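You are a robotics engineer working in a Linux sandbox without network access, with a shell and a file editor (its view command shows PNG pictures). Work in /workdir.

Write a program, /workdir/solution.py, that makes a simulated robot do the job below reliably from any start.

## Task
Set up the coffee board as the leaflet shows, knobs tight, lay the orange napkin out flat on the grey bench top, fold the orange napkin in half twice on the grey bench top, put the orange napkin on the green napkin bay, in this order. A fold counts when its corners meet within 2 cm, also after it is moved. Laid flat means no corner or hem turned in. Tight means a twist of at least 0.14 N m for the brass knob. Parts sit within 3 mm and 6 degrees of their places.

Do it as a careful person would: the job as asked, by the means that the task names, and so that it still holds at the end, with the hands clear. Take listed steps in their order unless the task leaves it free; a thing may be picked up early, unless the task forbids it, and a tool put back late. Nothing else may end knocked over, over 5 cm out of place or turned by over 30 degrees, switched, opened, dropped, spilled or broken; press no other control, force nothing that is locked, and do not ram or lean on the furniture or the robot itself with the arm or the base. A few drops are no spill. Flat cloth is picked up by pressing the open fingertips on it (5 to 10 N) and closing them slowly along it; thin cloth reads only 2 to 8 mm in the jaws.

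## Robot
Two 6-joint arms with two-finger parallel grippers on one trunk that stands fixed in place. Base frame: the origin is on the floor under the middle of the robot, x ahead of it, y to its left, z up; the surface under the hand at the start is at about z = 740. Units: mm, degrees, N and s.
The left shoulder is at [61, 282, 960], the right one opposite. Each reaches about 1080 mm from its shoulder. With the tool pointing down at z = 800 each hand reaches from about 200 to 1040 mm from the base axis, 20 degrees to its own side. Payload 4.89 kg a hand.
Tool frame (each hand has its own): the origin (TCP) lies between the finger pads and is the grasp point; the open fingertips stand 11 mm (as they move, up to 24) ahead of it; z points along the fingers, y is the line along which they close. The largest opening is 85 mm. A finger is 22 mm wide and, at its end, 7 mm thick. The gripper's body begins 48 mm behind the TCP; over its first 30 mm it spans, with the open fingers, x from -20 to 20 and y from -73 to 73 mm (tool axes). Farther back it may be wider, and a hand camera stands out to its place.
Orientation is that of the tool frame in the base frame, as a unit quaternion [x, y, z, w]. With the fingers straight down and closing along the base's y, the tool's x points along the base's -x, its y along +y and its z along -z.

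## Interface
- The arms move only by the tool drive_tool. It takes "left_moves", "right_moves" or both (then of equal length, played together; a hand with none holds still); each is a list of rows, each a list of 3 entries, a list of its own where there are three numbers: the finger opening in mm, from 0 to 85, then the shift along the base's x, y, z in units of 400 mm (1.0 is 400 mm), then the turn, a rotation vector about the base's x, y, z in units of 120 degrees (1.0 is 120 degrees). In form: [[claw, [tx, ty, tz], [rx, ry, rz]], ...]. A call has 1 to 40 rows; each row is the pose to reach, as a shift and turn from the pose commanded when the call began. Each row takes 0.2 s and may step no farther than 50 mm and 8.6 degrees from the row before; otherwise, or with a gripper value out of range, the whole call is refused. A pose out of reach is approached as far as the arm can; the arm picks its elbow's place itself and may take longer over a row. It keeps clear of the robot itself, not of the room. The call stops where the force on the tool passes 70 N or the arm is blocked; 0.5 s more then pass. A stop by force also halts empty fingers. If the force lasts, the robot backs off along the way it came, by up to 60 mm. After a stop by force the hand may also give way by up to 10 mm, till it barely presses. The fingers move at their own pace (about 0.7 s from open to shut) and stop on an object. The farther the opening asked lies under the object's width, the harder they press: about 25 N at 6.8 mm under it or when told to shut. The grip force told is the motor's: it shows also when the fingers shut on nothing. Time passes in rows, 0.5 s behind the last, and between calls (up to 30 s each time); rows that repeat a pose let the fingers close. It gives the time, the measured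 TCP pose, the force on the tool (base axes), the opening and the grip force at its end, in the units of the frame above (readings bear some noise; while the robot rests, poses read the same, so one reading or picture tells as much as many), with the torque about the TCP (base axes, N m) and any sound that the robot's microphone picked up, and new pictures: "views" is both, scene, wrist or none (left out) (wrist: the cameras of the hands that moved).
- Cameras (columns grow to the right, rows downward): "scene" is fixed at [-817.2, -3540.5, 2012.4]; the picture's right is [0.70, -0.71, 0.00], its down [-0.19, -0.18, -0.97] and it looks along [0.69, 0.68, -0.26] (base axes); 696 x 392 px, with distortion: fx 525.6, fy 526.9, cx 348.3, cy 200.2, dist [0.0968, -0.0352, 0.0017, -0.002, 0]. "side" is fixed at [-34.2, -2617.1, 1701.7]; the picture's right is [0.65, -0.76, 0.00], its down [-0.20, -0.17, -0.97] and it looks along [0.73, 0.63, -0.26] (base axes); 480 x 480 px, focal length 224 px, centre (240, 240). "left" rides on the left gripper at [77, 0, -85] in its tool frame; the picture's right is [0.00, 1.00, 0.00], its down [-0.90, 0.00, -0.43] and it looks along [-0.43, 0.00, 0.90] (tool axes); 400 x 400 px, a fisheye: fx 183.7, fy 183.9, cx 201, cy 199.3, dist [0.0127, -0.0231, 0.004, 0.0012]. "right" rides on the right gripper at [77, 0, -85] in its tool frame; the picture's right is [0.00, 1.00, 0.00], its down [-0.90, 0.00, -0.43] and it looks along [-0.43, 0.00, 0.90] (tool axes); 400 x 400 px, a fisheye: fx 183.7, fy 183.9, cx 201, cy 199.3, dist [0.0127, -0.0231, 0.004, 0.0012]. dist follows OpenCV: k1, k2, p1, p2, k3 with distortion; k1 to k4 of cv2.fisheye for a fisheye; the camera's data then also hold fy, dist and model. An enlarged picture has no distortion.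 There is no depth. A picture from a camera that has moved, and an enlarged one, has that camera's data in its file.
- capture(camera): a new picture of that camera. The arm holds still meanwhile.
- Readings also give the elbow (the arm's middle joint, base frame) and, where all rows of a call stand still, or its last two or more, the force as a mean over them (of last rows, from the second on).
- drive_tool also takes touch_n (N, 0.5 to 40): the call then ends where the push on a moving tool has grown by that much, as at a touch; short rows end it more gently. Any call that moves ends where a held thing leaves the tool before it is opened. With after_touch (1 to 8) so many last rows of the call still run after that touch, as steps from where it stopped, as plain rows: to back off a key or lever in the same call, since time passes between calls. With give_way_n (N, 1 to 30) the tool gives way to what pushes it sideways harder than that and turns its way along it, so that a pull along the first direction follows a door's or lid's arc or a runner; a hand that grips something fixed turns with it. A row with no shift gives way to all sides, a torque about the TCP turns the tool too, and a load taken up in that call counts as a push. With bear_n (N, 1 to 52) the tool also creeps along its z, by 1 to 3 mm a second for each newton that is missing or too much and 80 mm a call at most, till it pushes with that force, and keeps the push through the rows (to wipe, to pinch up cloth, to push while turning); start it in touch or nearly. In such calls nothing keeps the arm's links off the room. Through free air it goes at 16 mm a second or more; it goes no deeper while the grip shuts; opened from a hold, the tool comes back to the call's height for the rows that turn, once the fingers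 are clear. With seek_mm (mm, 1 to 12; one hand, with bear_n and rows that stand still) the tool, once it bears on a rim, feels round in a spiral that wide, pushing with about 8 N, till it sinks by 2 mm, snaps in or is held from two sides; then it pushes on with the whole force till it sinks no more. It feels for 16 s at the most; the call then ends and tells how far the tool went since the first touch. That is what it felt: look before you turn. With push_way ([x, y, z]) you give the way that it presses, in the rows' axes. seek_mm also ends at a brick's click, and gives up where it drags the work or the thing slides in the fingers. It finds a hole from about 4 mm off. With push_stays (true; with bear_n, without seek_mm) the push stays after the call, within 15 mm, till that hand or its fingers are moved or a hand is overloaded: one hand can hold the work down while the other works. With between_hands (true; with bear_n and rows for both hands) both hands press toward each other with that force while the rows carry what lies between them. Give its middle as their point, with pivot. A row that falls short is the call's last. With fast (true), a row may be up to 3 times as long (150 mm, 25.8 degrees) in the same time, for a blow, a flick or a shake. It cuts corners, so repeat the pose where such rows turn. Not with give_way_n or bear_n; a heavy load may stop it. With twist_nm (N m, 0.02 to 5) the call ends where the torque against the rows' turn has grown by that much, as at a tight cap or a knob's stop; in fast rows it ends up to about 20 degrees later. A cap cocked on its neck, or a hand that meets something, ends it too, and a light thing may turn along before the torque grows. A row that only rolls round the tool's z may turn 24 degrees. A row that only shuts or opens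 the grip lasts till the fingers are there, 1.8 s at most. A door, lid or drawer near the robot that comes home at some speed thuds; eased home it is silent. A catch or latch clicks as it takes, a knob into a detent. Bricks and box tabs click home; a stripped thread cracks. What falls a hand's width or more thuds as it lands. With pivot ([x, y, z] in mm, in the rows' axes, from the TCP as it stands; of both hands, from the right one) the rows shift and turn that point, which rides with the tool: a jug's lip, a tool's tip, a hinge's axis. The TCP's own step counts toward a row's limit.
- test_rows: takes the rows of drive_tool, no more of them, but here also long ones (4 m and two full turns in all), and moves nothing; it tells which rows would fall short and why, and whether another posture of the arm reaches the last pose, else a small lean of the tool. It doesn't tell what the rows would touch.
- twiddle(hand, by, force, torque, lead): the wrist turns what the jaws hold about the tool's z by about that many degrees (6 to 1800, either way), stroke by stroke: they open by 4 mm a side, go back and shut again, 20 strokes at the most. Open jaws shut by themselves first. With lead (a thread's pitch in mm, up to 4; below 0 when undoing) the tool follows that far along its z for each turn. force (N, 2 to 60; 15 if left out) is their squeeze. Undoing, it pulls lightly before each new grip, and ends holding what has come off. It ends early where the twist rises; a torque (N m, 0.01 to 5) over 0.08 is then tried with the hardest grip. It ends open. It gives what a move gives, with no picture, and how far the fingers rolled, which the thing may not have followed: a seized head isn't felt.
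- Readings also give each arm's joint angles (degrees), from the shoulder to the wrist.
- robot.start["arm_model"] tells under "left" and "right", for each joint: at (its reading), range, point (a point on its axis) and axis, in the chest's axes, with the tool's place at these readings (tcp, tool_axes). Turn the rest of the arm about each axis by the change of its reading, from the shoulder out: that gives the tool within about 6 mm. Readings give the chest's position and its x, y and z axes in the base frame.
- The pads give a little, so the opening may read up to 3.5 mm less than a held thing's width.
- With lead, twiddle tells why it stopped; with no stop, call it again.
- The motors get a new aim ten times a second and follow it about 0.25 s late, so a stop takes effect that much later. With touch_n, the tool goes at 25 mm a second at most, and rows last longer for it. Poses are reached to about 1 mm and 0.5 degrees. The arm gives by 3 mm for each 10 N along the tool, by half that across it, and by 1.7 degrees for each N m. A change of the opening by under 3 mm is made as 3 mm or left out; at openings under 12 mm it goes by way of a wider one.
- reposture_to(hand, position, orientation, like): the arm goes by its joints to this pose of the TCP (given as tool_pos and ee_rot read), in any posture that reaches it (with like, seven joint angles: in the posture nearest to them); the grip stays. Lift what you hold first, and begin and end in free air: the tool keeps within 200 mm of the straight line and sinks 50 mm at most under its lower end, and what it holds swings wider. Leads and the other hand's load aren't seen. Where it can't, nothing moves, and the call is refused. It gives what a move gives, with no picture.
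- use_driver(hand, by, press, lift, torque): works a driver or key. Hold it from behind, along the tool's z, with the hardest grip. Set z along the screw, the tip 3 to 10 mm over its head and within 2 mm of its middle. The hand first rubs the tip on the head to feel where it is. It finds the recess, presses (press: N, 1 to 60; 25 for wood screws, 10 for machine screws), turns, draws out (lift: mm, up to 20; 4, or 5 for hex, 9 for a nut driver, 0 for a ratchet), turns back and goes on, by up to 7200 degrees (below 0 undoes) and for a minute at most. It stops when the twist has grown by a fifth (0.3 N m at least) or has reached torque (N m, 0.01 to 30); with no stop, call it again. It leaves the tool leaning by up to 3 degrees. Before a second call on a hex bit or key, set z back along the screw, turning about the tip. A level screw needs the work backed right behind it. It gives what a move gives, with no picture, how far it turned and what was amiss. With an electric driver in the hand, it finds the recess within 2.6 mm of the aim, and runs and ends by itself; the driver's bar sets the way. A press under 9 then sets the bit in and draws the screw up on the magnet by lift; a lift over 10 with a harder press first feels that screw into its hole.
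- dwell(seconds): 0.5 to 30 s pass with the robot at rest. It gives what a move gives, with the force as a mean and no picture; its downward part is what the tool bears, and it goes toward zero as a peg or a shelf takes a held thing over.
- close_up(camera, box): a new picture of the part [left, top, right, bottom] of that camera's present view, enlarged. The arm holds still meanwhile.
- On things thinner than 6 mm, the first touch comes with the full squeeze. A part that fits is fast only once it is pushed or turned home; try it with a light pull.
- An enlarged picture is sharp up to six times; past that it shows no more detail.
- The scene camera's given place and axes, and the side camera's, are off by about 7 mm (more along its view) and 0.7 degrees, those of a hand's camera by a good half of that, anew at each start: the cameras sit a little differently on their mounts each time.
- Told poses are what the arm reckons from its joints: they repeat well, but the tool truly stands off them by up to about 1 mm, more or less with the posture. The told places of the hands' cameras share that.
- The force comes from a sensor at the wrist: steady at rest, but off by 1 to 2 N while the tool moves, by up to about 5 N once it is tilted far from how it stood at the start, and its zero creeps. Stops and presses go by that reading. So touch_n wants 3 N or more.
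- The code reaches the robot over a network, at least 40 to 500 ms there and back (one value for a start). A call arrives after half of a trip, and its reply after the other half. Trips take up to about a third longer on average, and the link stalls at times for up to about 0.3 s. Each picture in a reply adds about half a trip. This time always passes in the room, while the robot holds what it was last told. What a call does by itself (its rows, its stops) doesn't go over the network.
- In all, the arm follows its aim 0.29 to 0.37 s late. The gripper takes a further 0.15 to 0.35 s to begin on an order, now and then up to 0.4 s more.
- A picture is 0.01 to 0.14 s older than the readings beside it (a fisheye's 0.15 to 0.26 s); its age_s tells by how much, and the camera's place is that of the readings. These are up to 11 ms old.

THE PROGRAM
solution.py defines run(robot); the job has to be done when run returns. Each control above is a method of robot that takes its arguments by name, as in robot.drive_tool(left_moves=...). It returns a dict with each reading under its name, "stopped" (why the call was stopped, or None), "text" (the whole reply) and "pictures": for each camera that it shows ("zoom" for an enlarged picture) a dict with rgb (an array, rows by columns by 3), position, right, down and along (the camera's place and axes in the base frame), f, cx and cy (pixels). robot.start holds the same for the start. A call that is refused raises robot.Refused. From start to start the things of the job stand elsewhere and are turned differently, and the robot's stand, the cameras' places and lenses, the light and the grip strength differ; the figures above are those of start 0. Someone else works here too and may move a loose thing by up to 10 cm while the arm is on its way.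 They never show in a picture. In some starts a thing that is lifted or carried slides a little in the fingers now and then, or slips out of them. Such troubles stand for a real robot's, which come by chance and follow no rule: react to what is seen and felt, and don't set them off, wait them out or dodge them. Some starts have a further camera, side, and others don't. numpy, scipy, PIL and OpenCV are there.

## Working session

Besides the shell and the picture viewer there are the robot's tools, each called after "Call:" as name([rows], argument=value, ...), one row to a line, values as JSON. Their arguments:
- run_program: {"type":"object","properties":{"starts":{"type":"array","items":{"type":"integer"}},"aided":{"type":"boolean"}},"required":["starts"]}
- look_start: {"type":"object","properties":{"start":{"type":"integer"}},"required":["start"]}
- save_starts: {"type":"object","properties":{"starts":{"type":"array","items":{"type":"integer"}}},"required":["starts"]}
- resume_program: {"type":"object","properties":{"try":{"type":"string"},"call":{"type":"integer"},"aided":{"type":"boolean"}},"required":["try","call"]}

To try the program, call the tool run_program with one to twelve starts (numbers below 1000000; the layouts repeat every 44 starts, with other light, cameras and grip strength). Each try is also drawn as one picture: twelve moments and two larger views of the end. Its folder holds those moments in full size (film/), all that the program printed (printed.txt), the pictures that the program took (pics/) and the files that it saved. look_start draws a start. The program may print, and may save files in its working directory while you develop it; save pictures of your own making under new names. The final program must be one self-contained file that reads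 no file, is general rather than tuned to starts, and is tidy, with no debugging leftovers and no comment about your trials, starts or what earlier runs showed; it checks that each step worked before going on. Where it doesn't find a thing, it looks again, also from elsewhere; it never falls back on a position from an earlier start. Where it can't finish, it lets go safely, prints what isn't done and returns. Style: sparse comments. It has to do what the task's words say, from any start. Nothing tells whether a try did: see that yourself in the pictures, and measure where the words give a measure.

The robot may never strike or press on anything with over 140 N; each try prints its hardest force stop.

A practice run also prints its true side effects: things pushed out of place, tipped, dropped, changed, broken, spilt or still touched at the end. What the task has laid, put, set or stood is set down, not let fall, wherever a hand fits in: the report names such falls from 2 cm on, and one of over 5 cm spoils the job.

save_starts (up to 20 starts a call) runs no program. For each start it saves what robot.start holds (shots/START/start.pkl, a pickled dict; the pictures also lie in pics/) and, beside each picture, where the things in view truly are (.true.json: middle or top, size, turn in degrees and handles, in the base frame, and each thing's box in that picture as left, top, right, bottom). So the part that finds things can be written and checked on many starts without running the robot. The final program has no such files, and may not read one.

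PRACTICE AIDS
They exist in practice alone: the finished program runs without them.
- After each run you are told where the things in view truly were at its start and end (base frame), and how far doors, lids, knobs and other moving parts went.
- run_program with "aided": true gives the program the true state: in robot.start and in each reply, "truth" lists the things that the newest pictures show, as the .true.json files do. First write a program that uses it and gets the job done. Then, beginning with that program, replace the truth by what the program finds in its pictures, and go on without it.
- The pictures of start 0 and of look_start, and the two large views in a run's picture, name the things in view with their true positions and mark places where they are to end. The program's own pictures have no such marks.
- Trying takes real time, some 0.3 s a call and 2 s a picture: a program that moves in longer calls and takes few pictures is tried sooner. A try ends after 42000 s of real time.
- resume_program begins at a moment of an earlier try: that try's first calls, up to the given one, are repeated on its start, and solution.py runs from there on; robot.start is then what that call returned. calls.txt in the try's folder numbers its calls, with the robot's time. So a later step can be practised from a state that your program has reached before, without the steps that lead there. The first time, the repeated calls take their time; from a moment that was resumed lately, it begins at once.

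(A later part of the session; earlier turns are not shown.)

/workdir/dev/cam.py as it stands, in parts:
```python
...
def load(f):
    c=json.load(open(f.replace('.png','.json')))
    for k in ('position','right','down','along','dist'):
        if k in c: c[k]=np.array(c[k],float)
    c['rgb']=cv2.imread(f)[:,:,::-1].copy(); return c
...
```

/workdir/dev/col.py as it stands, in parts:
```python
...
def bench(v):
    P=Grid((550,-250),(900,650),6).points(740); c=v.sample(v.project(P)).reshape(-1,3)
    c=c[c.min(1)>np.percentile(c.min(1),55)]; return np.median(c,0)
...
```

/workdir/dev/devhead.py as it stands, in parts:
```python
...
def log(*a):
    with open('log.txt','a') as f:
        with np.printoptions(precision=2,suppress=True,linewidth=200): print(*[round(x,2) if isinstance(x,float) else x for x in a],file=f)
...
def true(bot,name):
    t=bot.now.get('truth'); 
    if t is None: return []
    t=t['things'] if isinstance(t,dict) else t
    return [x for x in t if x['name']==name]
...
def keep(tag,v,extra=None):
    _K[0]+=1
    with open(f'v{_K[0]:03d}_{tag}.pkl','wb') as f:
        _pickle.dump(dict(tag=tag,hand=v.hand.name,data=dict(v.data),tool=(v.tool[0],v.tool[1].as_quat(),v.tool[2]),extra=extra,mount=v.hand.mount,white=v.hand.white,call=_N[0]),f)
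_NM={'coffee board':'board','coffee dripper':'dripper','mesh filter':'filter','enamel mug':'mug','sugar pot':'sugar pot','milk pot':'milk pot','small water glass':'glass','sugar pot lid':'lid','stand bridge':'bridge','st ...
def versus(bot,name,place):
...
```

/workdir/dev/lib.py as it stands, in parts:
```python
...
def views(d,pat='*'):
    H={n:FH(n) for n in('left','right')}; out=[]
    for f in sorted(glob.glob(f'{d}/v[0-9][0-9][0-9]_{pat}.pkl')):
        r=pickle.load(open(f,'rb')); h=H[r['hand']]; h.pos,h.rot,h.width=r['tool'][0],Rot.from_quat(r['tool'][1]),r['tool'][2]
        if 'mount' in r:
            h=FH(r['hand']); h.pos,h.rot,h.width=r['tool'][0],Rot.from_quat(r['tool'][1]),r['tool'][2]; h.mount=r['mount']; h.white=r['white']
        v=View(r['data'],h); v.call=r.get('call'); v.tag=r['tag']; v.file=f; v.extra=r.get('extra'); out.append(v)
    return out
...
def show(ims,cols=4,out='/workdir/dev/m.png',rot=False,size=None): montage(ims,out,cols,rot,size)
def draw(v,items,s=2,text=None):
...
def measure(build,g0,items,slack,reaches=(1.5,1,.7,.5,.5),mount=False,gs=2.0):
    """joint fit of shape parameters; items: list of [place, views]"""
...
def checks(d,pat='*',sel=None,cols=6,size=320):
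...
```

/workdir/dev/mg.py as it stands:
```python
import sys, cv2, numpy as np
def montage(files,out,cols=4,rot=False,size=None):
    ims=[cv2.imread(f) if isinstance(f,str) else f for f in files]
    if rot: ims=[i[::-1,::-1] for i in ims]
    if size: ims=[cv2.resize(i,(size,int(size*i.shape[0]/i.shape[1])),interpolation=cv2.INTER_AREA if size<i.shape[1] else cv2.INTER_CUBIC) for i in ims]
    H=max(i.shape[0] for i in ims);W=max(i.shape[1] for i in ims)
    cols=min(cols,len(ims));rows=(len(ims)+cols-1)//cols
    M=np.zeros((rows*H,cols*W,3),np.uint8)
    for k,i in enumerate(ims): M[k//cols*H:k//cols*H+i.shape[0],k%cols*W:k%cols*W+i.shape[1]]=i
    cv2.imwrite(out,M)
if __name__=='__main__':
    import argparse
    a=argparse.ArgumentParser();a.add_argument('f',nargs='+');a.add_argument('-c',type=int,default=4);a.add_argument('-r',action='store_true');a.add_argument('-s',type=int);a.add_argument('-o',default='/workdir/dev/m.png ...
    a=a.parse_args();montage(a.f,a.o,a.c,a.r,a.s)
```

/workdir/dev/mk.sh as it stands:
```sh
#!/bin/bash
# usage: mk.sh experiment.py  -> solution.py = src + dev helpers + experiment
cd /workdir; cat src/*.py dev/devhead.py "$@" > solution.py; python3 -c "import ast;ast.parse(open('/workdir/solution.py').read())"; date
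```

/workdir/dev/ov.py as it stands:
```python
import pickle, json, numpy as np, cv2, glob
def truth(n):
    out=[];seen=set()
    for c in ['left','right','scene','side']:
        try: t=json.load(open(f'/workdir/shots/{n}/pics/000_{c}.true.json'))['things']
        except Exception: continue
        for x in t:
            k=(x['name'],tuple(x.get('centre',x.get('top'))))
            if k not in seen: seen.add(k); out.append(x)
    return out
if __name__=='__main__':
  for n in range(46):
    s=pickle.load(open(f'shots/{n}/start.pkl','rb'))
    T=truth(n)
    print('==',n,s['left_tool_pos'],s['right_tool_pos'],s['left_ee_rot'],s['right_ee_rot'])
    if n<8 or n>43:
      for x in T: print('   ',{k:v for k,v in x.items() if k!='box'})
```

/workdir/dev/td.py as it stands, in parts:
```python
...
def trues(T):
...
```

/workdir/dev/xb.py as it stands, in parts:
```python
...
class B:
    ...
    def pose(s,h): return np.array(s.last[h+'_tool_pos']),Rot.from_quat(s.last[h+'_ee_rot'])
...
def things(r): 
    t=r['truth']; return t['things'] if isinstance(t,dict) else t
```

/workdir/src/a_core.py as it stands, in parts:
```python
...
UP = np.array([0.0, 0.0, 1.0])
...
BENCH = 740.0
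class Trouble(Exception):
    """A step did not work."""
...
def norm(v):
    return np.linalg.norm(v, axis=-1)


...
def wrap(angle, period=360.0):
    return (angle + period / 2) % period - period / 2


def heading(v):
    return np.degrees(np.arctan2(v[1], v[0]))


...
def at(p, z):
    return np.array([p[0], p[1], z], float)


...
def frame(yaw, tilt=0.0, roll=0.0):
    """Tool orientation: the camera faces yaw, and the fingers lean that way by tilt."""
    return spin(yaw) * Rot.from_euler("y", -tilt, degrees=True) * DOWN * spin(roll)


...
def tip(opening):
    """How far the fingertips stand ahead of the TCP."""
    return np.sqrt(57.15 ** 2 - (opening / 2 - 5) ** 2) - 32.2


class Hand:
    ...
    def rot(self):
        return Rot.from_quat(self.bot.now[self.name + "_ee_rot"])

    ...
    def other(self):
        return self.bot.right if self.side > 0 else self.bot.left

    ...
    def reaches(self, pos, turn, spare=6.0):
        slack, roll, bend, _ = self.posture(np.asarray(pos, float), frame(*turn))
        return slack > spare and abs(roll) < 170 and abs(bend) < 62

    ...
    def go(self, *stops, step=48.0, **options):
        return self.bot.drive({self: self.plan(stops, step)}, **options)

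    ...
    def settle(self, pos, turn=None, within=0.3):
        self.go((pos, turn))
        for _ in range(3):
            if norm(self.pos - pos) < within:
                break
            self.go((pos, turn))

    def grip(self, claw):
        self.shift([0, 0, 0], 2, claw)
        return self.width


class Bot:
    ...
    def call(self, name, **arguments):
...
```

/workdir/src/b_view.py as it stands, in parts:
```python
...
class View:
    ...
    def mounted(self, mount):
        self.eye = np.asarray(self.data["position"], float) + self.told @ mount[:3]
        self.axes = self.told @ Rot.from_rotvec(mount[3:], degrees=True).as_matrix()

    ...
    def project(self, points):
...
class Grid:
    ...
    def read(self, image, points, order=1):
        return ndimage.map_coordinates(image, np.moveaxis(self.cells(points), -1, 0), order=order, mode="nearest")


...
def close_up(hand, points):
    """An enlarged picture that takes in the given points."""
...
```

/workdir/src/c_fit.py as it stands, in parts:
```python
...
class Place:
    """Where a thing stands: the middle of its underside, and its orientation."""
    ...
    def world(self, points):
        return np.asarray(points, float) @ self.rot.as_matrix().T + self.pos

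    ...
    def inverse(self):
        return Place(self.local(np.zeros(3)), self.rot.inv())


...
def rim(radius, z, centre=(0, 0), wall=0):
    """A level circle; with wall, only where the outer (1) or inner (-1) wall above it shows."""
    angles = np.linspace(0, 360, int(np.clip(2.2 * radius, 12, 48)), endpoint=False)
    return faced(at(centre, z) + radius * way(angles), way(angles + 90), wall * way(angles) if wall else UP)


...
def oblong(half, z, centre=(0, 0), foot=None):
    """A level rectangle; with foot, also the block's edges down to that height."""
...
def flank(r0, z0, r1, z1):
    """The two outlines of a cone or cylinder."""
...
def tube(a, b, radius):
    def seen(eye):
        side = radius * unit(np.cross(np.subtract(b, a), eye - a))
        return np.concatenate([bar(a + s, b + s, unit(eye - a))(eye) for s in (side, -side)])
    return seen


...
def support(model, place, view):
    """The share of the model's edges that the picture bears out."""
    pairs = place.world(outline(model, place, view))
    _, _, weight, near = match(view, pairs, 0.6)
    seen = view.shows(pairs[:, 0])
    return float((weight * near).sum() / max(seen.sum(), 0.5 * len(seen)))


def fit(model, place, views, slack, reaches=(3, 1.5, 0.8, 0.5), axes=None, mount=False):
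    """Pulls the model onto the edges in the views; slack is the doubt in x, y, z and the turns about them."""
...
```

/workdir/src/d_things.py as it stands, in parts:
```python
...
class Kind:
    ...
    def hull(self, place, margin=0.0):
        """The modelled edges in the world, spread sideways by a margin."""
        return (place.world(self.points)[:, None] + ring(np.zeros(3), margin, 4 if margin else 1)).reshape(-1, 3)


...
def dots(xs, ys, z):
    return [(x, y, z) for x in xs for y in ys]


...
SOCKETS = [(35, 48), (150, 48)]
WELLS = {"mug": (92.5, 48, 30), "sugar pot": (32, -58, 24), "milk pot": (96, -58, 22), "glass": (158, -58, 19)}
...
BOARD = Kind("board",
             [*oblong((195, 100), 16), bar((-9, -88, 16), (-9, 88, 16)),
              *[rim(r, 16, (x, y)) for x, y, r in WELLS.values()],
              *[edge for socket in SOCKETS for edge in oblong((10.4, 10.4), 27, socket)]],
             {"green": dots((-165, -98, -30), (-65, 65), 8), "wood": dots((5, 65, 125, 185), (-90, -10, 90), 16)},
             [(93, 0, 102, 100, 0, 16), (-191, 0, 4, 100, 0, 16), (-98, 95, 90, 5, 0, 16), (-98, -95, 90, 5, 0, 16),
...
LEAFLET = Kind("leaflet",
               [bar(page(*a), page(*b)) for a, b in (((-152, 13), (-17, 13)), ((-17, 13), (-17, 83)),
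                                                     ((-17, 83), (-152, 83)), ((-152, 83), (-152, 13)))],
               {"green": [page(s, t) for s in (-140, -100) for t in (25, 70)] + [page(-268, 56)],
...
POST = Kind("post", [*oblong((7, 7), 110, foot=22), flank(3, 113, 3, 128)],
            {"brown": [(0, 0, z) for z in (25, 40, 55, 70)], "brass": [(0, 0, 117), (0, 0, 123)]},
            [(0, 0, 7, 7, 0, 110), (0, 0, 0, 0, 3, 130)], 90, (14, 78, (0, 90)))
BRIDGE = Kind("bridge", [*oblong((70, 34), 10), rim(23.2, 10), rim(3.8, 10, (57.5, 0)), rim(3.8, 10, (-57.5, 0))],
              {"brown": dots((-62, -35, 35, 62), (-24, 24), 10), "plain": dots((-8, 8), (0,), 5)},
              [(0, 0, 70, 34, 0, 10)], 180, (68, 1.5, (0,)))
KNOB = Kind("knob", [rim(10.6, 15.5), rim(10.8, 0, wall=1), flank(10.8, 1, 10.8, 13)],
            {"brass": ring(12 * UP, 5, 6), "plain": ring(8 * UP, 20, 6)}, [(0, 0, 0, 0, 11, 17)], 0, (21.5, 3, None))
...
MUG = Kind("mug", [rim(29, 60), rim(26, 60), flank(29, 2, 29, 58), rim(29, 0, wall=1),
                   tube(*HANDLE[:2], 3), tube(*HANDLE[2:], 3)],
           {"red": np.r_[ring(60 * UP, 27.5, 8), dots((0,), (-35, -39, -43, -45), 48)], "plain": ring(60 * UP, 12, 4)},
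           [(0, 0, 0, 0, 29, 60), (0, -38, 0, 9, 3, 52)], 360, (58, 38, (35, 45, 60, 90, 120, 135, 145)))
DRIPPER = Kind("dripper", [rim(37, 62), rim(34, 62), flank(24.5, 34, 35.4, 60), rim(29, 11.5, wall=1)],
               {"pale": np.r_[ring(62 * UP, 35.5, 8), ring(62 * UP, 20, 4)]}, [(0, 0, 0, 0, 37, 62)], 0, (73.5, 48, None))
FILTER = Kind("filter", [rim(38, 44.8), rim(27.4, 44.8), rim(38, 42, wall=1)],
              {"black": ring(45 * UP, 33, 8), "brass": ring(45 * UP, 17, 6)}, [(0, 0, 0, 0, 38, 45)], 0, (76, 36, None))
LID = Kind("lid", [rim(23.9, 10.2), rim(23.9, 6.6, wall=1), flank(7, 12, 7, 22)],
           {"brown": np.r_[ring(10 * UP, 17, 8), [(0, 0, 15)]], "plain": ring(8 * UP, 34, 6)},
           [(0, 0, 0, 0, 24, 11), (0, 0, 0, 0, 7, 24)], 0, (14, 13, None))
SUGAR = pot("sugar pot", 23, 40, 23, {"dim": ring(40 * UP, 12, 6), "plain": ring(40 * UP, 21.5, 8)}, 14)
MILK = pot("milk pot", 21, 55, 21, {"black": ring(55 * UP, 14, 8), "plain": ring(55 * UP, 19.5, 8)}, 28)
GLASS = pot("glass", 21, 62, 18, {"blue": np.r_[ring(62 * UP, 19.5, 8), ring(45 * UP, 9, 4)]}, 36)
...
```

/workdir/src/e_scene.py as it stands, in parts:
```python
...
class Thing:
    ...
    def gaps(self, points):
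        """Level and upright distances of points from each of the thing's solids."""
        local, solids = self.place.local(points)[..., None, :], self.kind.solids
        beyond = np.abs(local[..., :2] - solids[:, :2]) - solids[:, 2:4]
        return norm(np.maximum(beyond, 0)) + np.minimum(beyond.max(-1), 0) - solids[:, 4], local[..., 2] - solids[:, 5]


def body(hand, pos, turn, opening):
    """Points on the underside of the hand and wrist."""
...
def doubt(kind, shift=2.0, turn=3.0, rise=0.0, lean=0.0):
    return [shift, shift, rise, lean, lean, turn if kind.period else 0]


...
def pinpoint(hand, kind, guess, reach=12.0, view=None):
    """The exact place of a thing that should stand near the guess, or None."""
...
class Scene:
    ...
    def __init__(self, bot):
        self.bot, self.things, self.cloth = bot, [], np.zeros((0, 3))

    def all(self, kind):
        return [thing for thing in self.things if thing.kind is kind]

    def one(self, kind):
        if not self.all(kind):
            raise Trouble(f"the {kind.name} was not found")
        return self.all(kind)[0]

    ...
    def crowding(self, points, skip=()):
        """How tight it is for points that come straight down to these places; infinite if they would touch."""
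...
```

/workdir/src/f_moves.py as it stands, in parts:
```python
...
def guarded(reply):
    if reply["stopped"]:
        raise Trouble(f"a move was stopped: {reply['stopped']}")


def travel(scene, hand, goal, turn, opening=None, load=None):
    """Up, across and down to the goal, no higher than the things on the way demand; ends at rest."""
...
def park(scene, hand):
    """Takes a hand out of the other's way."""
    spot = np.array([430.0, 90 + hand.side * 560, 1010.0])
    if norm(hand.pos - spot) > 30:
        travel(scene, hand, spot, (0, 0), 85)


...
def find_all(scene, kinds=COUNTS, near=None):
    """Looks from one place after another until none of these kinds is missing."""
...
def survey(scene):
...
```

```bash
cd /workdir && sed -i 's/((-152, 13), (-17, 13)), ((-17, 13), (-17, 83)),/((-151, 14), (-17, 14)), ((-17, 14), (-17, 83)),/; s/((-17, 83), (-152, 83)), ((-152, 83), (-152, 13)))/((-17, 83), (-151, 83)), ((-151, 83), (-151, 14)))/' src/d_things.py && cat > src/g_board.py <<'EOF'
# ---------------------------------------------------------------- handling rigid parts

def clearing(kind):
    """The opening with which the fingers pass the thing."""
    return min(85.0, kind.width + 14)


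def grip_point(kind, place, turn):
    inset = min(15.0, (kind.height - kind.depth) / 2)
    pos = place.world((kind.depth + inset) * UP) - frame(*turn).apply((tip(kind.width) - inset) * UP)
    lean = np.radians(abs(turn[1]))
    return at(pos, max(pos[2], BENCH + 1.5 + tip(kind.width) * np.cos(lean) + 11 * np.sin(lean)))


def grips(scene, hand, thing, place, tilts=(0,), spare=12):
    """The ways in which the hand can hold the thing at this place, as (cost, side, turn)."""
    kind, ways = thing.kind, []
    for side, flip, tilt in itertools.product(kind.sides or range(0, 180, 15), (0, 180), tilts):
        turn = (wrap(place.yaw + side + flip), tilt)
        pos = grip_point(kind, place, turn)
        if hand.reaches(pos, turn, spare) and hand.reaches(pos + 70 * UP, turn, 1):
            cost = scene.crowding(body(hand, pos, turn, clearing(kind)), [thing])
            if cost < np.inf:
                ways.append((cost + abs(tilt) / 150 + (turn[0] / 600) ** 2, side + flip, turn))
    return ways


def pairing(kind, takes, puts):
    """The cheapest way to take and put with one grip, as (cost, turn to take, turn to put)."""
    pairs = [(take[0] + put[0], take[2], put[2]) for take in takes for put in puts
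             if take[2][1] == put[2][1] and (not kind.period or abs(wrap(take[1] - put[1], kind.period)) < 1)]
    return min(pairs, default=(np.inf,))


def route(scene, thing, goal):
    """The hand, grips and place for the next leg; a thing beyond one hand's reach goes by a free spot on the bench."""
    kind, options = thing.kind, []
    puts = {hand: grips(scene, hand, thing, goal, spare=25) for hand in scene.bot.hands}
    for hand in scene.bot.hands:
        options.append((*pairing(kind, grips(scene, hand, thing, thing.place), puts[hand]), hand, goal))
    best = min(options, key=lambda option: option[0])
    if best[0] < 1.6:
        return best[1:]
    spots = [np.array([x, y, BENCH]) for x in np.arange(scene.front + 90, 860, 30) for y in np.arange(-200, 420, 30)]
    room = lambda spot: min([other.gaps(spot)[0].min() for other in scene.things if other is not thing]
                            + list(norm(scene.cloth[:, :2] - spot[:2]) - 10))
    spots = sorted(spots, key=lambda spot: norm(spot - thing.place.pos) / 25 - min(room(spot), kind.radius + 50))
    spots = [spot for spot in spots if room(spot) > kind.radius + 8]
    for hand in scene.bot.hands:
        takes = grips(scene, hand, thing, thing.place, (0, 15, -15, 30, -30, 42, -42))
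        tilts, tried = {take[2][1] for take in sorted(takes)[:8]}, 0
        for spot in spots if takes else ():
            rest = Place(spot, goal.yaw)
            if tried < 5 and hand.reaches(spot + 100 * UP, (0, 0), 30):
                onward = min(pairing(kind, grips(scene, last, thing, rest, spare=25), puts[last])[0] for last in puts)
                if onward < np.inf:
                    cost, *turns = pairing(kind, takes, grips(scene, hand, thing, rest, tilts))
                    options.append((cost + onward + 0.6, *turns, hand, rest))
                    tried += 1
    best = min(options, key=lambda option: option[0])
    if best[0] == np.inf:
        raise Trouble(f"neither hand can get at the {kind.name}")
    return best[1:]


def tool(hand):
    return Place(hand.pos, hand.rot)


def lower(hand, goal, turn, step=5.0, touch=5.0):
    """Down to the goal, ending early at a touch; tells how much of the way is left."""
    hand.go((goal, turn), step=step, touch_n=touch)
    return hand.pos[2] - goal[2]


def refind(scene, thing):
    """Searches for a thing that is no longer where it was."""
    log('refind', thing.kind.name)  #dev
    scene.things.remove(thing)
    known = list(scene.things)
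    find_all(scene, [thing.kind], thing.place.pos)
    found = [other for other in scene.all(thing.kind) if other not in known]
    if not found:
        raise Trouble(f"the {thing.kind.name} is lost")
    thing.place = found[0].place
    scene.things[scene.things.index(found[0])] = thing


def take(scene, hand, thing, turn):
    """Looks at the thing from just above, grips and lifts it; False where it has to be planned anew."""
    kind = thing.kind
    pos, rise = grip_point(kind, thing.place, turn), kind.height - kind.depth + 32
    travel(scene, hand, pos + rise * UP, turn, 85)
    place = pinpoint(hand, kind, thing.place, 8)
    if place is None:
        refind(scene, thing)
        return False
    log(' seen', kind.name, place.pos, 'moved', place.pos - thing.place.pos, versus(scene.bot, kind.name, place))  #dev
    turned = wrap(place.yaw - thing.place.yaw) if kind.period else 0.0
    moved, thing.place = norm(place.pos - thing.place.pos), place
    if moved > 4 or abs(turned) > 8:
        return False
    turn = (turn[0] + turned, turn[1])
    pos = grip_point(kind, place, turn)
    hand.go((pos + (rise - 22) * UP, turn, clearing(kind)), (None,), (None,))
    hand.settle(pos + (rise - 22) * UP, turn)
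    if lower(hand, pos, turn) > 2.5:
        log(' blocked', hand.pos - pos, hand.force)  #dev
        hand.go((pos + rise * UP,))
        return False
    hand.settle(pos, turn)
    hand.grip(max(kind.width - 8, 0))
    log(' gripped', kind.name, hand.width, hand.pos - pos, hand.force, scene.bot.now[hand.name + '_grasp_force'])  #dev
    if abs(hand.width - kind.width + 1.5) > 3.5:
        hand.grip(clearing(kind))
        hand.go((pos + rise * UP,))
        return False
    thing.held = tool(hand).inverse() * place
    thing.held.pos[1] = 0
    return not hand.go((hand.pos + 28 * UP,), step=10)["stopped"]


def check_hold(hand, thing):
    """Measures how the thing sits in the fingers now."""
    kind, guess = thing.kind, tool(hand) * thing.held
    view = close_up(hand, kind.hull(guess, 8))
    place = fit(kind.edges, guess, [view], [1.5, 0.4, 1.5, 0, 1.5, 3 * (kind is MUG)], (2, 1.2, 0.7, 0.5), tool(hand))
    keep('held_' + kind.name.replace(' ', '_'), view, (place.pos, place.rot.as_quat()))  #dev
    held = tool(hand).inverse() * place
    log(' held', kind.name, hand.width, 'change', held.pos - thing.held.pos, (held.rot * thing.held.rot.inv()).as_rotvec(degrees=True), support(kind.edges, place, view), versus(hand.bot, kind.name, place))  #dev
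    thing.held = held


def aim(thing, goal, yaw):
    """The tool pose, near this yaw, that brings the held thing level onto the goal."""
    axis = thing.held.rot.apply(UP)
    tilt = np.degrees(np.arctan2(-axis[0], -axis[2]))
    if thing.kind.period:
        yaw += wrap(goal.yaw - Place(np.zeros(3), frame(yaw, tilt) * thing.held.rot).yaw, thing.kind.period)
    return goal.pos - frame(yaw, tilt).apply(thing.held.pos), (yaw, tilt)


def check_board(scene, hand):
    """Where the board lies as seen from the hand's present pose."""
    board = scene.one(BOARD)
    view = close_up(hand, board.place.world(dots((-15, 200), (-105, 105), 16)))
    place = fit(BOARD.edges, board.place, [view], doubt(BOARD, 2, 1, 1, 0.2), (3, 2, 1.2, 0.8, 0.5))
    keep('board', view, (place.pos, place.rot.as_quat()))  #dev
    log(' board', place.pos - board.place.pos, place.yaw - board.place.yaw, place.lean, support(BOARD.edges, place, view))  #dev
    return place


def put(scene, hand, thing, goal, yaw, seat=None, entry=0.0):
    """Carries the held thing over the goal and lets it down until it bears."""
    kind = thing.kind
    pos, turn = aim(thing, goal, yaw)
    travel(scene, hand, pos + (entry + 22) * UP, turn, load=thing)
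    check_hold(hand, thing)
    if seat is not None:
        goal = Place(at((check_board(scene, hand) * seat).pos, goal.pos[2]), goal.yaw)
    pos, turn = aim(thing, goal, turn[0])
    hand.settle(pos + (entry + 4) * UP, turn, 0.2)
    log(' above', hand.pos - pos, (hand.rot * frame(*turn).inv()).as_rotvec(degrees=True), hand.force)  #dev
    left = lower(hand, pos - 8 * UP, turn, 1.5, 4) - 8
    log(' down', kind.name, left, hand.pos - pos, hand.force, scene.bot.now['stopped'])  #dev
    thing.place = Place(goal.pos + left * UP, goal.yaw)
    return left


def let_go(scene, hand, thing):
    kind = thing.kind
    hand.grip(clearing(kind))
    guarded(hand.go((hand.pos + (kind.height - kind.depth + 32) * UP,), (None, None, 85), (None,), (None,), step=20))
    place = pinpoint(hand, kind, thing.place, 5)
    log(' after', kind.name, place and place.pos - thing.place.pos, [x for x in true(scene.bot, {v: k for k, v in _NM.items()}[kind.name])])  #dev


def install(scene, thing, seat, entry):
    for _ in range(8):
        goal = scene.one(BOARD).place * seat
        taking, putting, hand, rest = route(scene, thing, goal)
        log('route', thing.kind.name, hand.name, np.array(taking), np.array(putting), 'relay' if rest is not goal else '', rest.pos)  #dev
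        park(scene, hand.other)
        if not take(scene, hand, thing, taking):
            continue
        if rest is goal:
            put(scene, hand, thing, goal, putting[0], seat, entry)
            if thing.kind is KNOB:
                for _ in range(4):
                    r = scene.bot.call("twiddle", hand=hand.name, by=1800, force=20, torque=0.2, lead=1.0)
                    log(r['text'])
                    if 'twist' in r['text'] or 'torque' in r['text'].replace('ft_torque', ''): break
                hand.claw = hand.width
                hand.turn[0] = heading(hand.rot.apply([-1, 0, 0]))
                thing.place = tool(hand) * thing.held
            let_go(scene, hand, thing)
            return
        put(scene, hand, thing, rest, putting[0])
        let_go(scene, hand, thing)
    raise Trouble(f"the {thing.kind.name} could not be put in its place")


def set_up_board(scene):
    for post, socket in zip(sorted(scene.all(POST), key=lambda post: -post.place.pos[1]), SOCKETS):
        install(scene, post, Place((*socket, 8)), 19)
    install(scene, scene.one(MUG), Place((*WELLS["mug"][:2], 12)), 4)
    z = scene.one(POST).place.pos[2] - BENCH + 110
    install(scene, scene.one(BRIDGE), Place((92.5, 48, z)), 20)
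    for knob, socket in zip(scene.all(KNOB), SOCKETS):
        install(scene, knob, Place((*socket, z + 17)), 3)
    install(scene, scene.one(DRIPPER), Place((92.5, 48, z - 1.5)), 12)
    install(scene, scene.one(FILTER), Place((92.5, 48, z - 1.5 + 20)), 42)
    for kind in (SUGAR, MILK, GLASS):
        install(scene, scene.one(kind), Place((*WELLS[kind.name][:2], 12)), 4)
    install(scene, scene.one(LID), Place((*WELLS["sugar pot"][:2], 12 + 34)), 6)


EOF
sed -i 's/self.bot, self.things, self.cloth = bot, \[\], np.zeros((0, 3))/self.bot, self.things, self.cloth, self.front = bot, [], np.zeros((0, 3)), 520.0/' src/e_scene.py
cat > dev/s1.py <<'EOF'
import traceback
def run(robot):
    b=Bot(robot); sc=Scene(b)
    try:
        survey(sc)
        for t in sc.things: log(t.kind.name,t.place.pos,t.place.yaw)
        t=true(b,'orange napkin')
        if t: sc.cloth=np.array([np.dot(w,t[0]['corners']) for w in np.random.dirichlet([.7]*4,60)])
        set_up_board(sc)
    except Exception as e: log('TROUBLE',traceback.format_exc())
EOF
dev/mk.sh dev/s1.py
```

```text
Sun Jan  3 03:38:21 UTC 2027
```

Call:
run_program(starts=[0,15], aided=true)

```text
start 0: the program ran to its end; ended at 532 s after 341 calls; force stops 0; side effects: none; picture: runs/014_start0/film.png
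truly, at the start (base frame, mm): coffee board middle [759.0, 265.0, 753.0], turned -93.0 degrees; stand bridge middle [826.0, -71.0, 745.0], turned -98.0 degrees; coffee dripper middle [536.0, 181.0, 771.0], turned 98.0 degrees; stand post middle [753.0, -211.0, 811.0], turned -98.0 degrees; stand post middle [744.0, -266.0, 811.0], turned -98.0 degrees; mesh filter middle [588.0, 301.0, 762.0], turned -90.0 degrees; enamel mug middle [656.0, 616.0, 770.0], turned 142.0 degrees; sugar pot middle [586.0, 404.0, 760.0], turned -62.0 degrees; milk pot middle [557.0, 95.0, 767.0], turned 105.0 degrees; small water glass middle [548.0, 21.0, 771.0], turned 79.0 degrees; sugar pot lid middle [559.0, 484.0, 752.0], turned -28.0 degrees; brass knob middle [649.0, -250.0, 748.0], turned -103.0 degrees; brass knob middle [765.0, -371.0, 748.0], turned -37.0 degrees; orange napkin middle [670.0, -99.0, 757.0], its own corners [[773.0, -19.0, 746.0], [762.0, -67.0, 742.0], [583.0, -179.0, 741.0], [547.0, -65.0, 741.0]], 35% lying open; grey bench top top [830.0, 50.0, 740.0], turned -90.0 degrees; green napkin bay top [764.0, 363.0, 748.0], turned -93.0 degrees
truly, at the end (base frame, mm): coffee board middle [759.0, 265.0, 753.0], turned -93.0 degrees; stand bridge middle [826.0, -71.0, 745.0], turned -98.0 degrees; coffee dripper middle [536.0, 181.0, 771.0], turned 98.0 degrees; stand post middle [760.0, 11.0, 805.0], turned 177.0 degrees; stand post middle [744.0, -266.0, 811.0], turned -98.0 degrees; mesh filter middle [588.0, 301.0, 762.0], turned -90.0 degrees; enamel mug middle [656.0, 616.0, 770.0], turned 142.0 degrees; sugar pot middle [586.0, 404.0, 760.0], turned -62.0 degrees; milk pot middle [557.0, 95.0, 767.0], turned 105.0 degrees; small water glass middle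 [548.0, 21.0, 771.0], turned 79.0 degrees; sugar pot lid middle [559.0, 484.0, 752.0], turned -28.0 degrees; brass knob middle [649.0, -250.0, 748.0], turned -103.0 degrees; brass knob middle [765.0, -371.0, 748.0], turned -37.0 degrees; orange napkin middle [670.0, -99.0, 757.0], its own corners [[772.0, -17.0, 746.0], [762.0, -67.0, 742.0], [583.0, -179.0, 741.0], [547.0, -65.0, 741.0]], 35% lying open; grey bench top top [830.0, 50.0, 740.0], turned -90.0 degrees; green napkin bay top [764.0, 363.0, 748.0], turned -93.0 degrees

start 15: the program ran to its end; ended at 305 s after 209 calls; force stops 0; side effects: none; picture: runs/014_start15/film.png
truly, at the start (base frame, mm): coffee board middle [766.0, 414.0, 753.0], turned -90.0 degrees; stand bridge middle [789.0, 120.0, 745.0], turned -77.0 degrees; coffee dripper middle [567.0, 402.0, 771.0], turned -37.0 degrees; stand post middle [869.0, -22.0, 811.0], turned -101.0 degrees; stand post middle [858.0, -77.0, 811.0], turned -101.0 degrees; mesh filter middle [704.0, 812.0, 762.0], turned -7.0 degrees; enamel mug middle [554.0, 517.0, 770.0], turned 115.0 degrees; sugar pot middle [595.0, 643.0, 760.0], turned -115.0 degrees; milk pot middle [563.0, 210.0, 767.0], turned -90.0 degrees; small water glass middle [528.0, 145.0, 771.0], turned 153.0 degrees; sugar pot lid middle [610.0, 806.0, 752.0], turned -33.0 degrees; brass knob middle [791.0, -84.0, 748.0], turned -161.0 degrees; brass knob middle [969.0, -79.0, 748.0], turned 8.0 degrees; orange napkin middle [617.0, 22.0, 755.0], its own corners [[697.0, 132.0, 741.0], [711.0, 57.0, 745.0], [524.0, -33.0, 741.0], [579.0, 49.0, 766.0]], 28% lying open; grey bench top top [830.0, 250.0, 740.0], turned -90.0 degrees; green napkin bay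 top [765.0, 512.0, 748.0], turned -90.0 degrees
truly, at the end (base frame, mm): coffee board middle [766.0, 414.0, 753.0], turned -90.0 degrees; stand bridge middle [789.0, 120.0, 745.0], turned -77.0 degrees; coffee dripper middle [567.0, 402.0, 771.0], turned -37.0 degrees; stand post middle [700.0, -21.0, 805.0], turned -179.0 degrees; stand post middle [858.0, -77.0, 811.0], turned -101.0 degrees; mesh filter middle [704.0, 812.0, 762.0], turned -7.0 degrees; enamel mug middle [554.0, 517.0, 770.0], turned 115.0 degrees; sugar pot middle [595.0, 643.0, 760.0], turned -115.0 degrees; milk pot middle [563.0, 210.0, 767.0], turned -90.0 degrees; small water glass middle [528.0, 145.0, 771.0], turned 153.0 degrees; sugar pot lid middle [610.0, 806.0, 752.0], turned -33.0 degrees; brass knob middle [791.0, -84.0, 748.0], turned -161.0 degrees; brass knob middle [969.0, -79.0, 748.0], turned 8.0 degrees; orange napkin middle [617.0, 22.0, 755.0], its own corners [[697.0, 132.0, 741.0], [711.0, 57.0, 745.0], [524.0, -33.0, 741.0], [579.0, 49.0, 766.0]], 28% lying open; grey bench top top [830.0, 250.0, 740.0], turned -90.0 degrees; green napkin bay top [765.0, 512.0, 748.0], turned -90.0 degrees
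```

```bash
cd /workdir; grep -v '  check' runs/014_start15/log.txt | cut -c1-260 | head -60; grep -n -A14 'touch_n' runs/014_start15/trace.txt | head -24 | cut -c1-260; python3 - <<'EOF'
exec(open('dev/lib.py').read())
ims=checks('runs/014_start15','*post'); print(len(ims))
show(ims[:18],6,size=330)
EOF
```

```text
missing ['leaflet']
calibrated left [ 1.32  1.77  5.    0.31  0.08 -0.11] [765.71 413.64 740.  ] -89.53 [0.98 0.96 0.98 0.95 0.95 0.96]
calibrated right [ 1.71 -1.28 10.34 -0.17 -0.1  -0.35] [764.48 414.25 740.  ] -89.45 [0.97 0.97 0.95 0.96 0.97 0.95]
missing []
board [764.48 414.25 740.  ] -89.45
post holder [863.75 -50.82 740.  ] 79.18
bridge [788.88 118.98 740.  ] 102.98
filter [703.45 811.49 740.  ] 0.0
mug [544.03 511.68 740.  ] 89.48
glass [528.18 144.32 740.  ] 0.0
dripper [567.08 401.27 740.  ] 0.0
sugar pot [594.77 641.65 740.  ] 0.0
knob [791.45 -85.53 740.  ] 0.0
knob [969.51 -80.59 740.  ] 0.0
post [861.32 -76.37 746.  ] 78.6
post [867.21 -22.22 746.  ] 79.34
lid [609.77 803.51 740.  ] 0.0
leaflet [921.63  56.43 740.  ] -91.35
milk pot [562.48 209.61 740.  ] 0.0
route post right [79.34  0.  ] [0.55 0.  ] relay [700. -20. 740.]
 seen post [868.77 -20.5  746.  ] moved [1.56 1.72 0.  ] [err [-0.2, 1.5, 0.0] yaw -1.8 truetilt 0]
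 gripped post 14.0 [ 0.13  0.2  -0.01] [-0.9 -0.5 -0.6] 33.4
 held post 14.0 change [2.09 0.14 0.49] [-0.    0.48 -0.  ] 0.79 [err [-1.6, 0.0, -0.8] yaw 0.6 truetilt 0]
 above [ 0.25 -0.28  4.8 ] [0.23 0.07 0.07] [-0.2 -0.2 -1.4]
 down post -0.5 [-0.35  0.52 -0.5 ] [-0.2 -1.  -0.3] stopped in row 7 (right hand): the force on the tool changed by as much as was asked; the commanded pose now lies on the row's line, as far along as the tool got
 after post None [{'name': 'stand post', 'centre': [700.0, -21.0, 805.0], 'size': [14.0, 14.0, 130.0], 'yaw': -179.0, 'tilt': 0, 'foot_top_z': [740.0, 870.0]}, {'name': 'stand post', 'centre': [858.0, -77.0, 811.0], 'size': [14.0, 14.0, 130.0], 'yaw': -101.0, 
route post left [0.55 0.  ] [0.55 0.  ]  [812.81 379.71 748.  ]
refind post
missing ['post']
TROUBLE Traceback (most recent call last):
  File "solution.py", line 1152, in run
    set_up_board(sc)
    ~~~~~~~~~~~~^^^^
  File "solution.py", line 1095, in set_up_board
    install(scene, post, Place((*socket, 8)), 19)
    ~~~~~~~^^^^^^^^^^^^^^^^^^^^^^^^^^^^^^^^^^^^^^
  File "solution.py", line 1074, in install
    if not take(scene, hand, thing, taking):
           ~~~~^^^^^^^^^^^^^^^^^^^^^^^^^^^^
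  File "solution.py", line 986, in take
    refind(scene, thing)
    ~~~~~~^^^^^^^^^^^^^^
  File "solution.py", line 974, in refind
    raise Trouble(f"the {thing.kind.name} is lost")
<run_path>.Trouble: the post is lost

145:145 t=202.4 rt=195 drive_tool {'touch_n': 5.0} right [869.1, -20.4, 848.9] w=27.7 F=[-1.1, 0.2, 0.0]  []
146-146 t=203.3 rt=196 drive_tool {} right [869.0, -19.9, 848.9] w=27.7 F=[-1.3, -0.7, -0.4]  []
147-147 t=204.2 rt=197 drive_tool {} right [868.7, -20.9, 849.4] w=27.7 F=[-0.9, -0.8, -0.3]  []
148-148 t=205.1 rt=197 drive_tool {} right [868.4, -20.7, 848.8] w=27.7 F=[-1.1, -0.8, -0.5]  []
149-149 t=206.0 rt=198 drive_tool {} right [868.9, -20.3, 849.0] w=27.7 F=[-1.0, -0.8, -0.2]  []
150-150 t=207.5 rt=200 drive_tool {} right [868.9, -20.3, 848.9] w=14.0 F=[-0.9, -0.5, -0.6]  []
151-151 t=208.8 rt=201 drive_tool {} right [868.7, -20.6, 876.3] w=14.0 F=[-0.9, -1.0, -1.0]  []
152-152 t=212.3 rt=206 drive_tool {} right [700.6, -20.1, 865.6] w=14.0 F=[-0.1, 0.0, -0.3]  []
153-153 t=212.3 rt=207 close_up {'camera': 'right', 'box': [134, 186, 255, 307]}  
154-154 t=213.3 rt=208 drive_tool {} right [701.3, -19.5, 847.2] w=14.0 F=[0.1, -0.6, -0.7]  []
155-155 t=214.2 rt=209 drive_tool {} right [701.8, -20.3, 847.1] w=14.0 F=[-0.5, -0.7, -0.9]  []
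156-156 t=215.2 rt=210 drive_tool {} right [701.7, -20.3, 847.0] w=14.0 F=[-0.2, -0.4, -1.2]  []
157-157 t=216.1 rt=211 drive_tool {} right [701.7, -20.4, 848.2] w=14.0 F=[-0.2, -0.2, -1.4]  []
158:158 t=218.0 rt=213 drive_tool {'touch_n': 4} right [701.1, -19.6, 842.9] w=14.0 F=[-0.2, -1.0, -0.3] STOP:stopped in row 7 (right hand): the force on the tool changed by as much as was asked; the commanded pose now lies on the row's line, as far along as t
159-159 t=219.5 rt=214 drive_tool {} right [701.1, -19.6, 842.9] w=27.7 F=[-0.2, -1.0, -0.2]  []
160-160 t=222.6 rt=216 drive_tool {} right [700.9, -19.5, 926.7] w=85.0 F=[-1.3, -0.9, 0.1]  []
161-161 t=222.6 rt=217 close_up {'camera': 'right', 'box': [168, 161, 225, 218]}  
162-162 t=226.7 rt=219 drive_tool {} right [430.1, -470.0, 1009.8] w=85.0 F=[-0.5, 0.3, 0.1]  []
163-163 t=231.4 rt=222 drive_tool {} left [699.7, -20.4, 926.4] w=85.0 F=[0.8, 0.3, -0.1]  []
164-164 t=231.4 rt=223 close_up {'camera': 'left', 'box': [172, 162, 228, 218]}  
165-165 t=236.3 rt=226 drive_tool {} left [430.2, 650.2, 1010.0] w=85.0 F=[0.3, -0.1, 0.3]  []
166-166 t=240.2 rt=229 drive_tool {} right [759.8, -20.5, 1080.2] w=85.0 F=[-1.0, 0.0, -0.6]  []
167-167 t=240.2 rt=229 capture {'camera': 'right'} right [759.8, -20.5, 1080.2] w=85.0 F=[-1.0, 0.0, -0.6]  ['taken']
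168-168 t=240.2 rt=230 close_up {'camera': 'right', 'box': [179, 168, 217, 207]}  
25
```

View /workdir/dev/m.png

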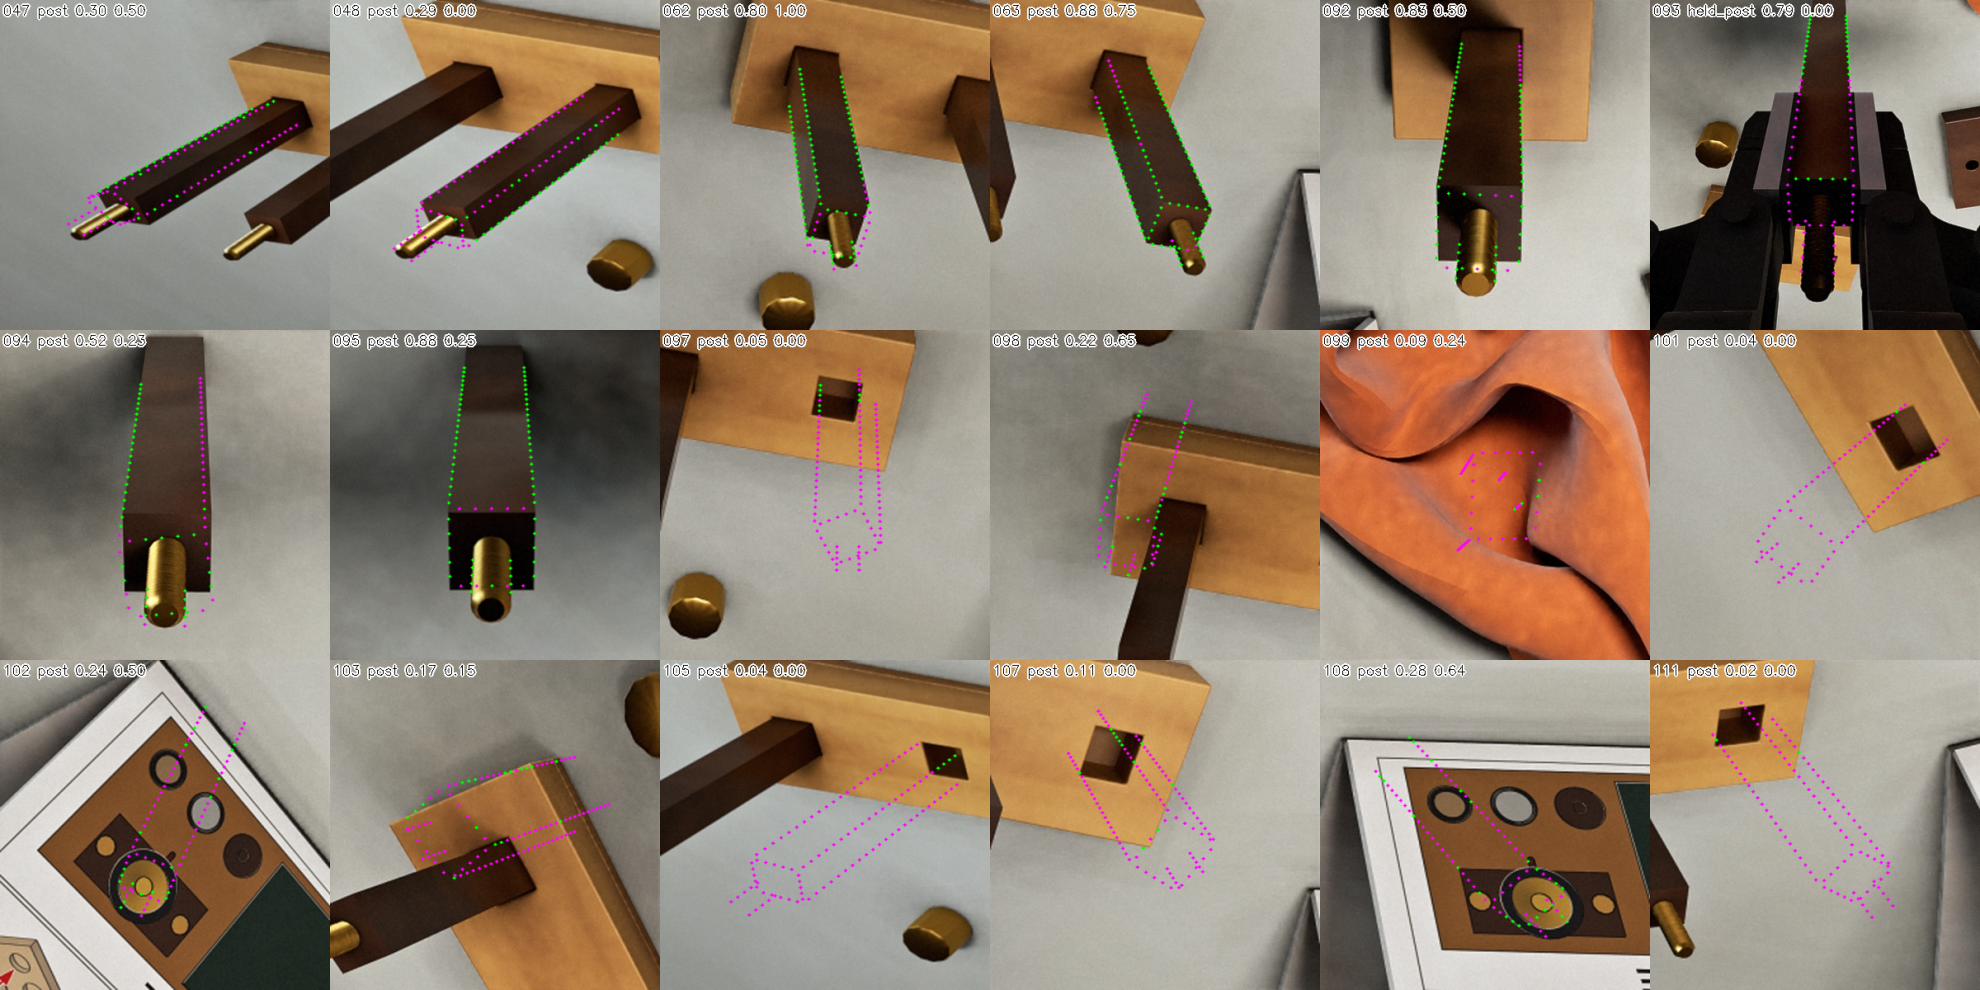

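```bash
cd /workdir && python3 - <<'EOF'
exec(open('dev/lib.py').read())
ims=checks('runs/014_start15','mug')[:2]+checks('runs/014_start0','mug')[:2]+checks('runs/014_start15','leaflet')[:5]+checks('runs/014_start0','leaflet')[:3]
show(ims,6,size=330)
exec(open('dev/td.py').read().split("if __name__")[0].split('\n',1)[1])
MO=pickle.load(open('dev/mounts.pkl','rb'))
def post(a=7,h=108,r=3,t=130,tr=2): return [*oblong((a,a),h,foot=30),flank(r,113,r,127),rim(tr,t)]
def mug(z1=49,r2=47,t=3): 
    return [rim(29, 60), rim(26, 60),tube(np.array((0,-33,z1)),np.array((0,-40,z1)),t),tube(np.array((0,-r2,40.)),np.array((0,-r2,24.)),t)]
for k,f,g0,tag in((POST,post,dict(h=108,r=3,t=130,tr=2),'post'),(MUG,mug,dict(z1=49,r2=47,t=3),'mug')):
  items=[]
  for n in (0,1,3,5):
    A=views(f'runs/011_start{n}',tag)
    for v in A: v.hand.mount=MO[n,v.hand.name]; v.mounted(v.hand.mount)
    for p in trues(json.load(open(f'runs/011_start{n}/truth.json')))[k]:
        for v in A:
            if norm(v.project(p.world(k.height/2*UP))-200)<60: items.append([p,[v]])
  print(measure(f,g0,items,[.7,.7,0,0,0,1],(2,1.5,1.2,1,.7,.5,.5)))
  show([draw(v[0],[(f(),p)],1) for p,v in items[:8]],4,out='dev/m2.png',size=400)
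EOF
```

```text
{'h': 109.84, 'r': 2.92, 't': 129.86, 'tr': 1.95}
{'z1': 50.92, 'r2': 45.71, 't': 2.81}
```

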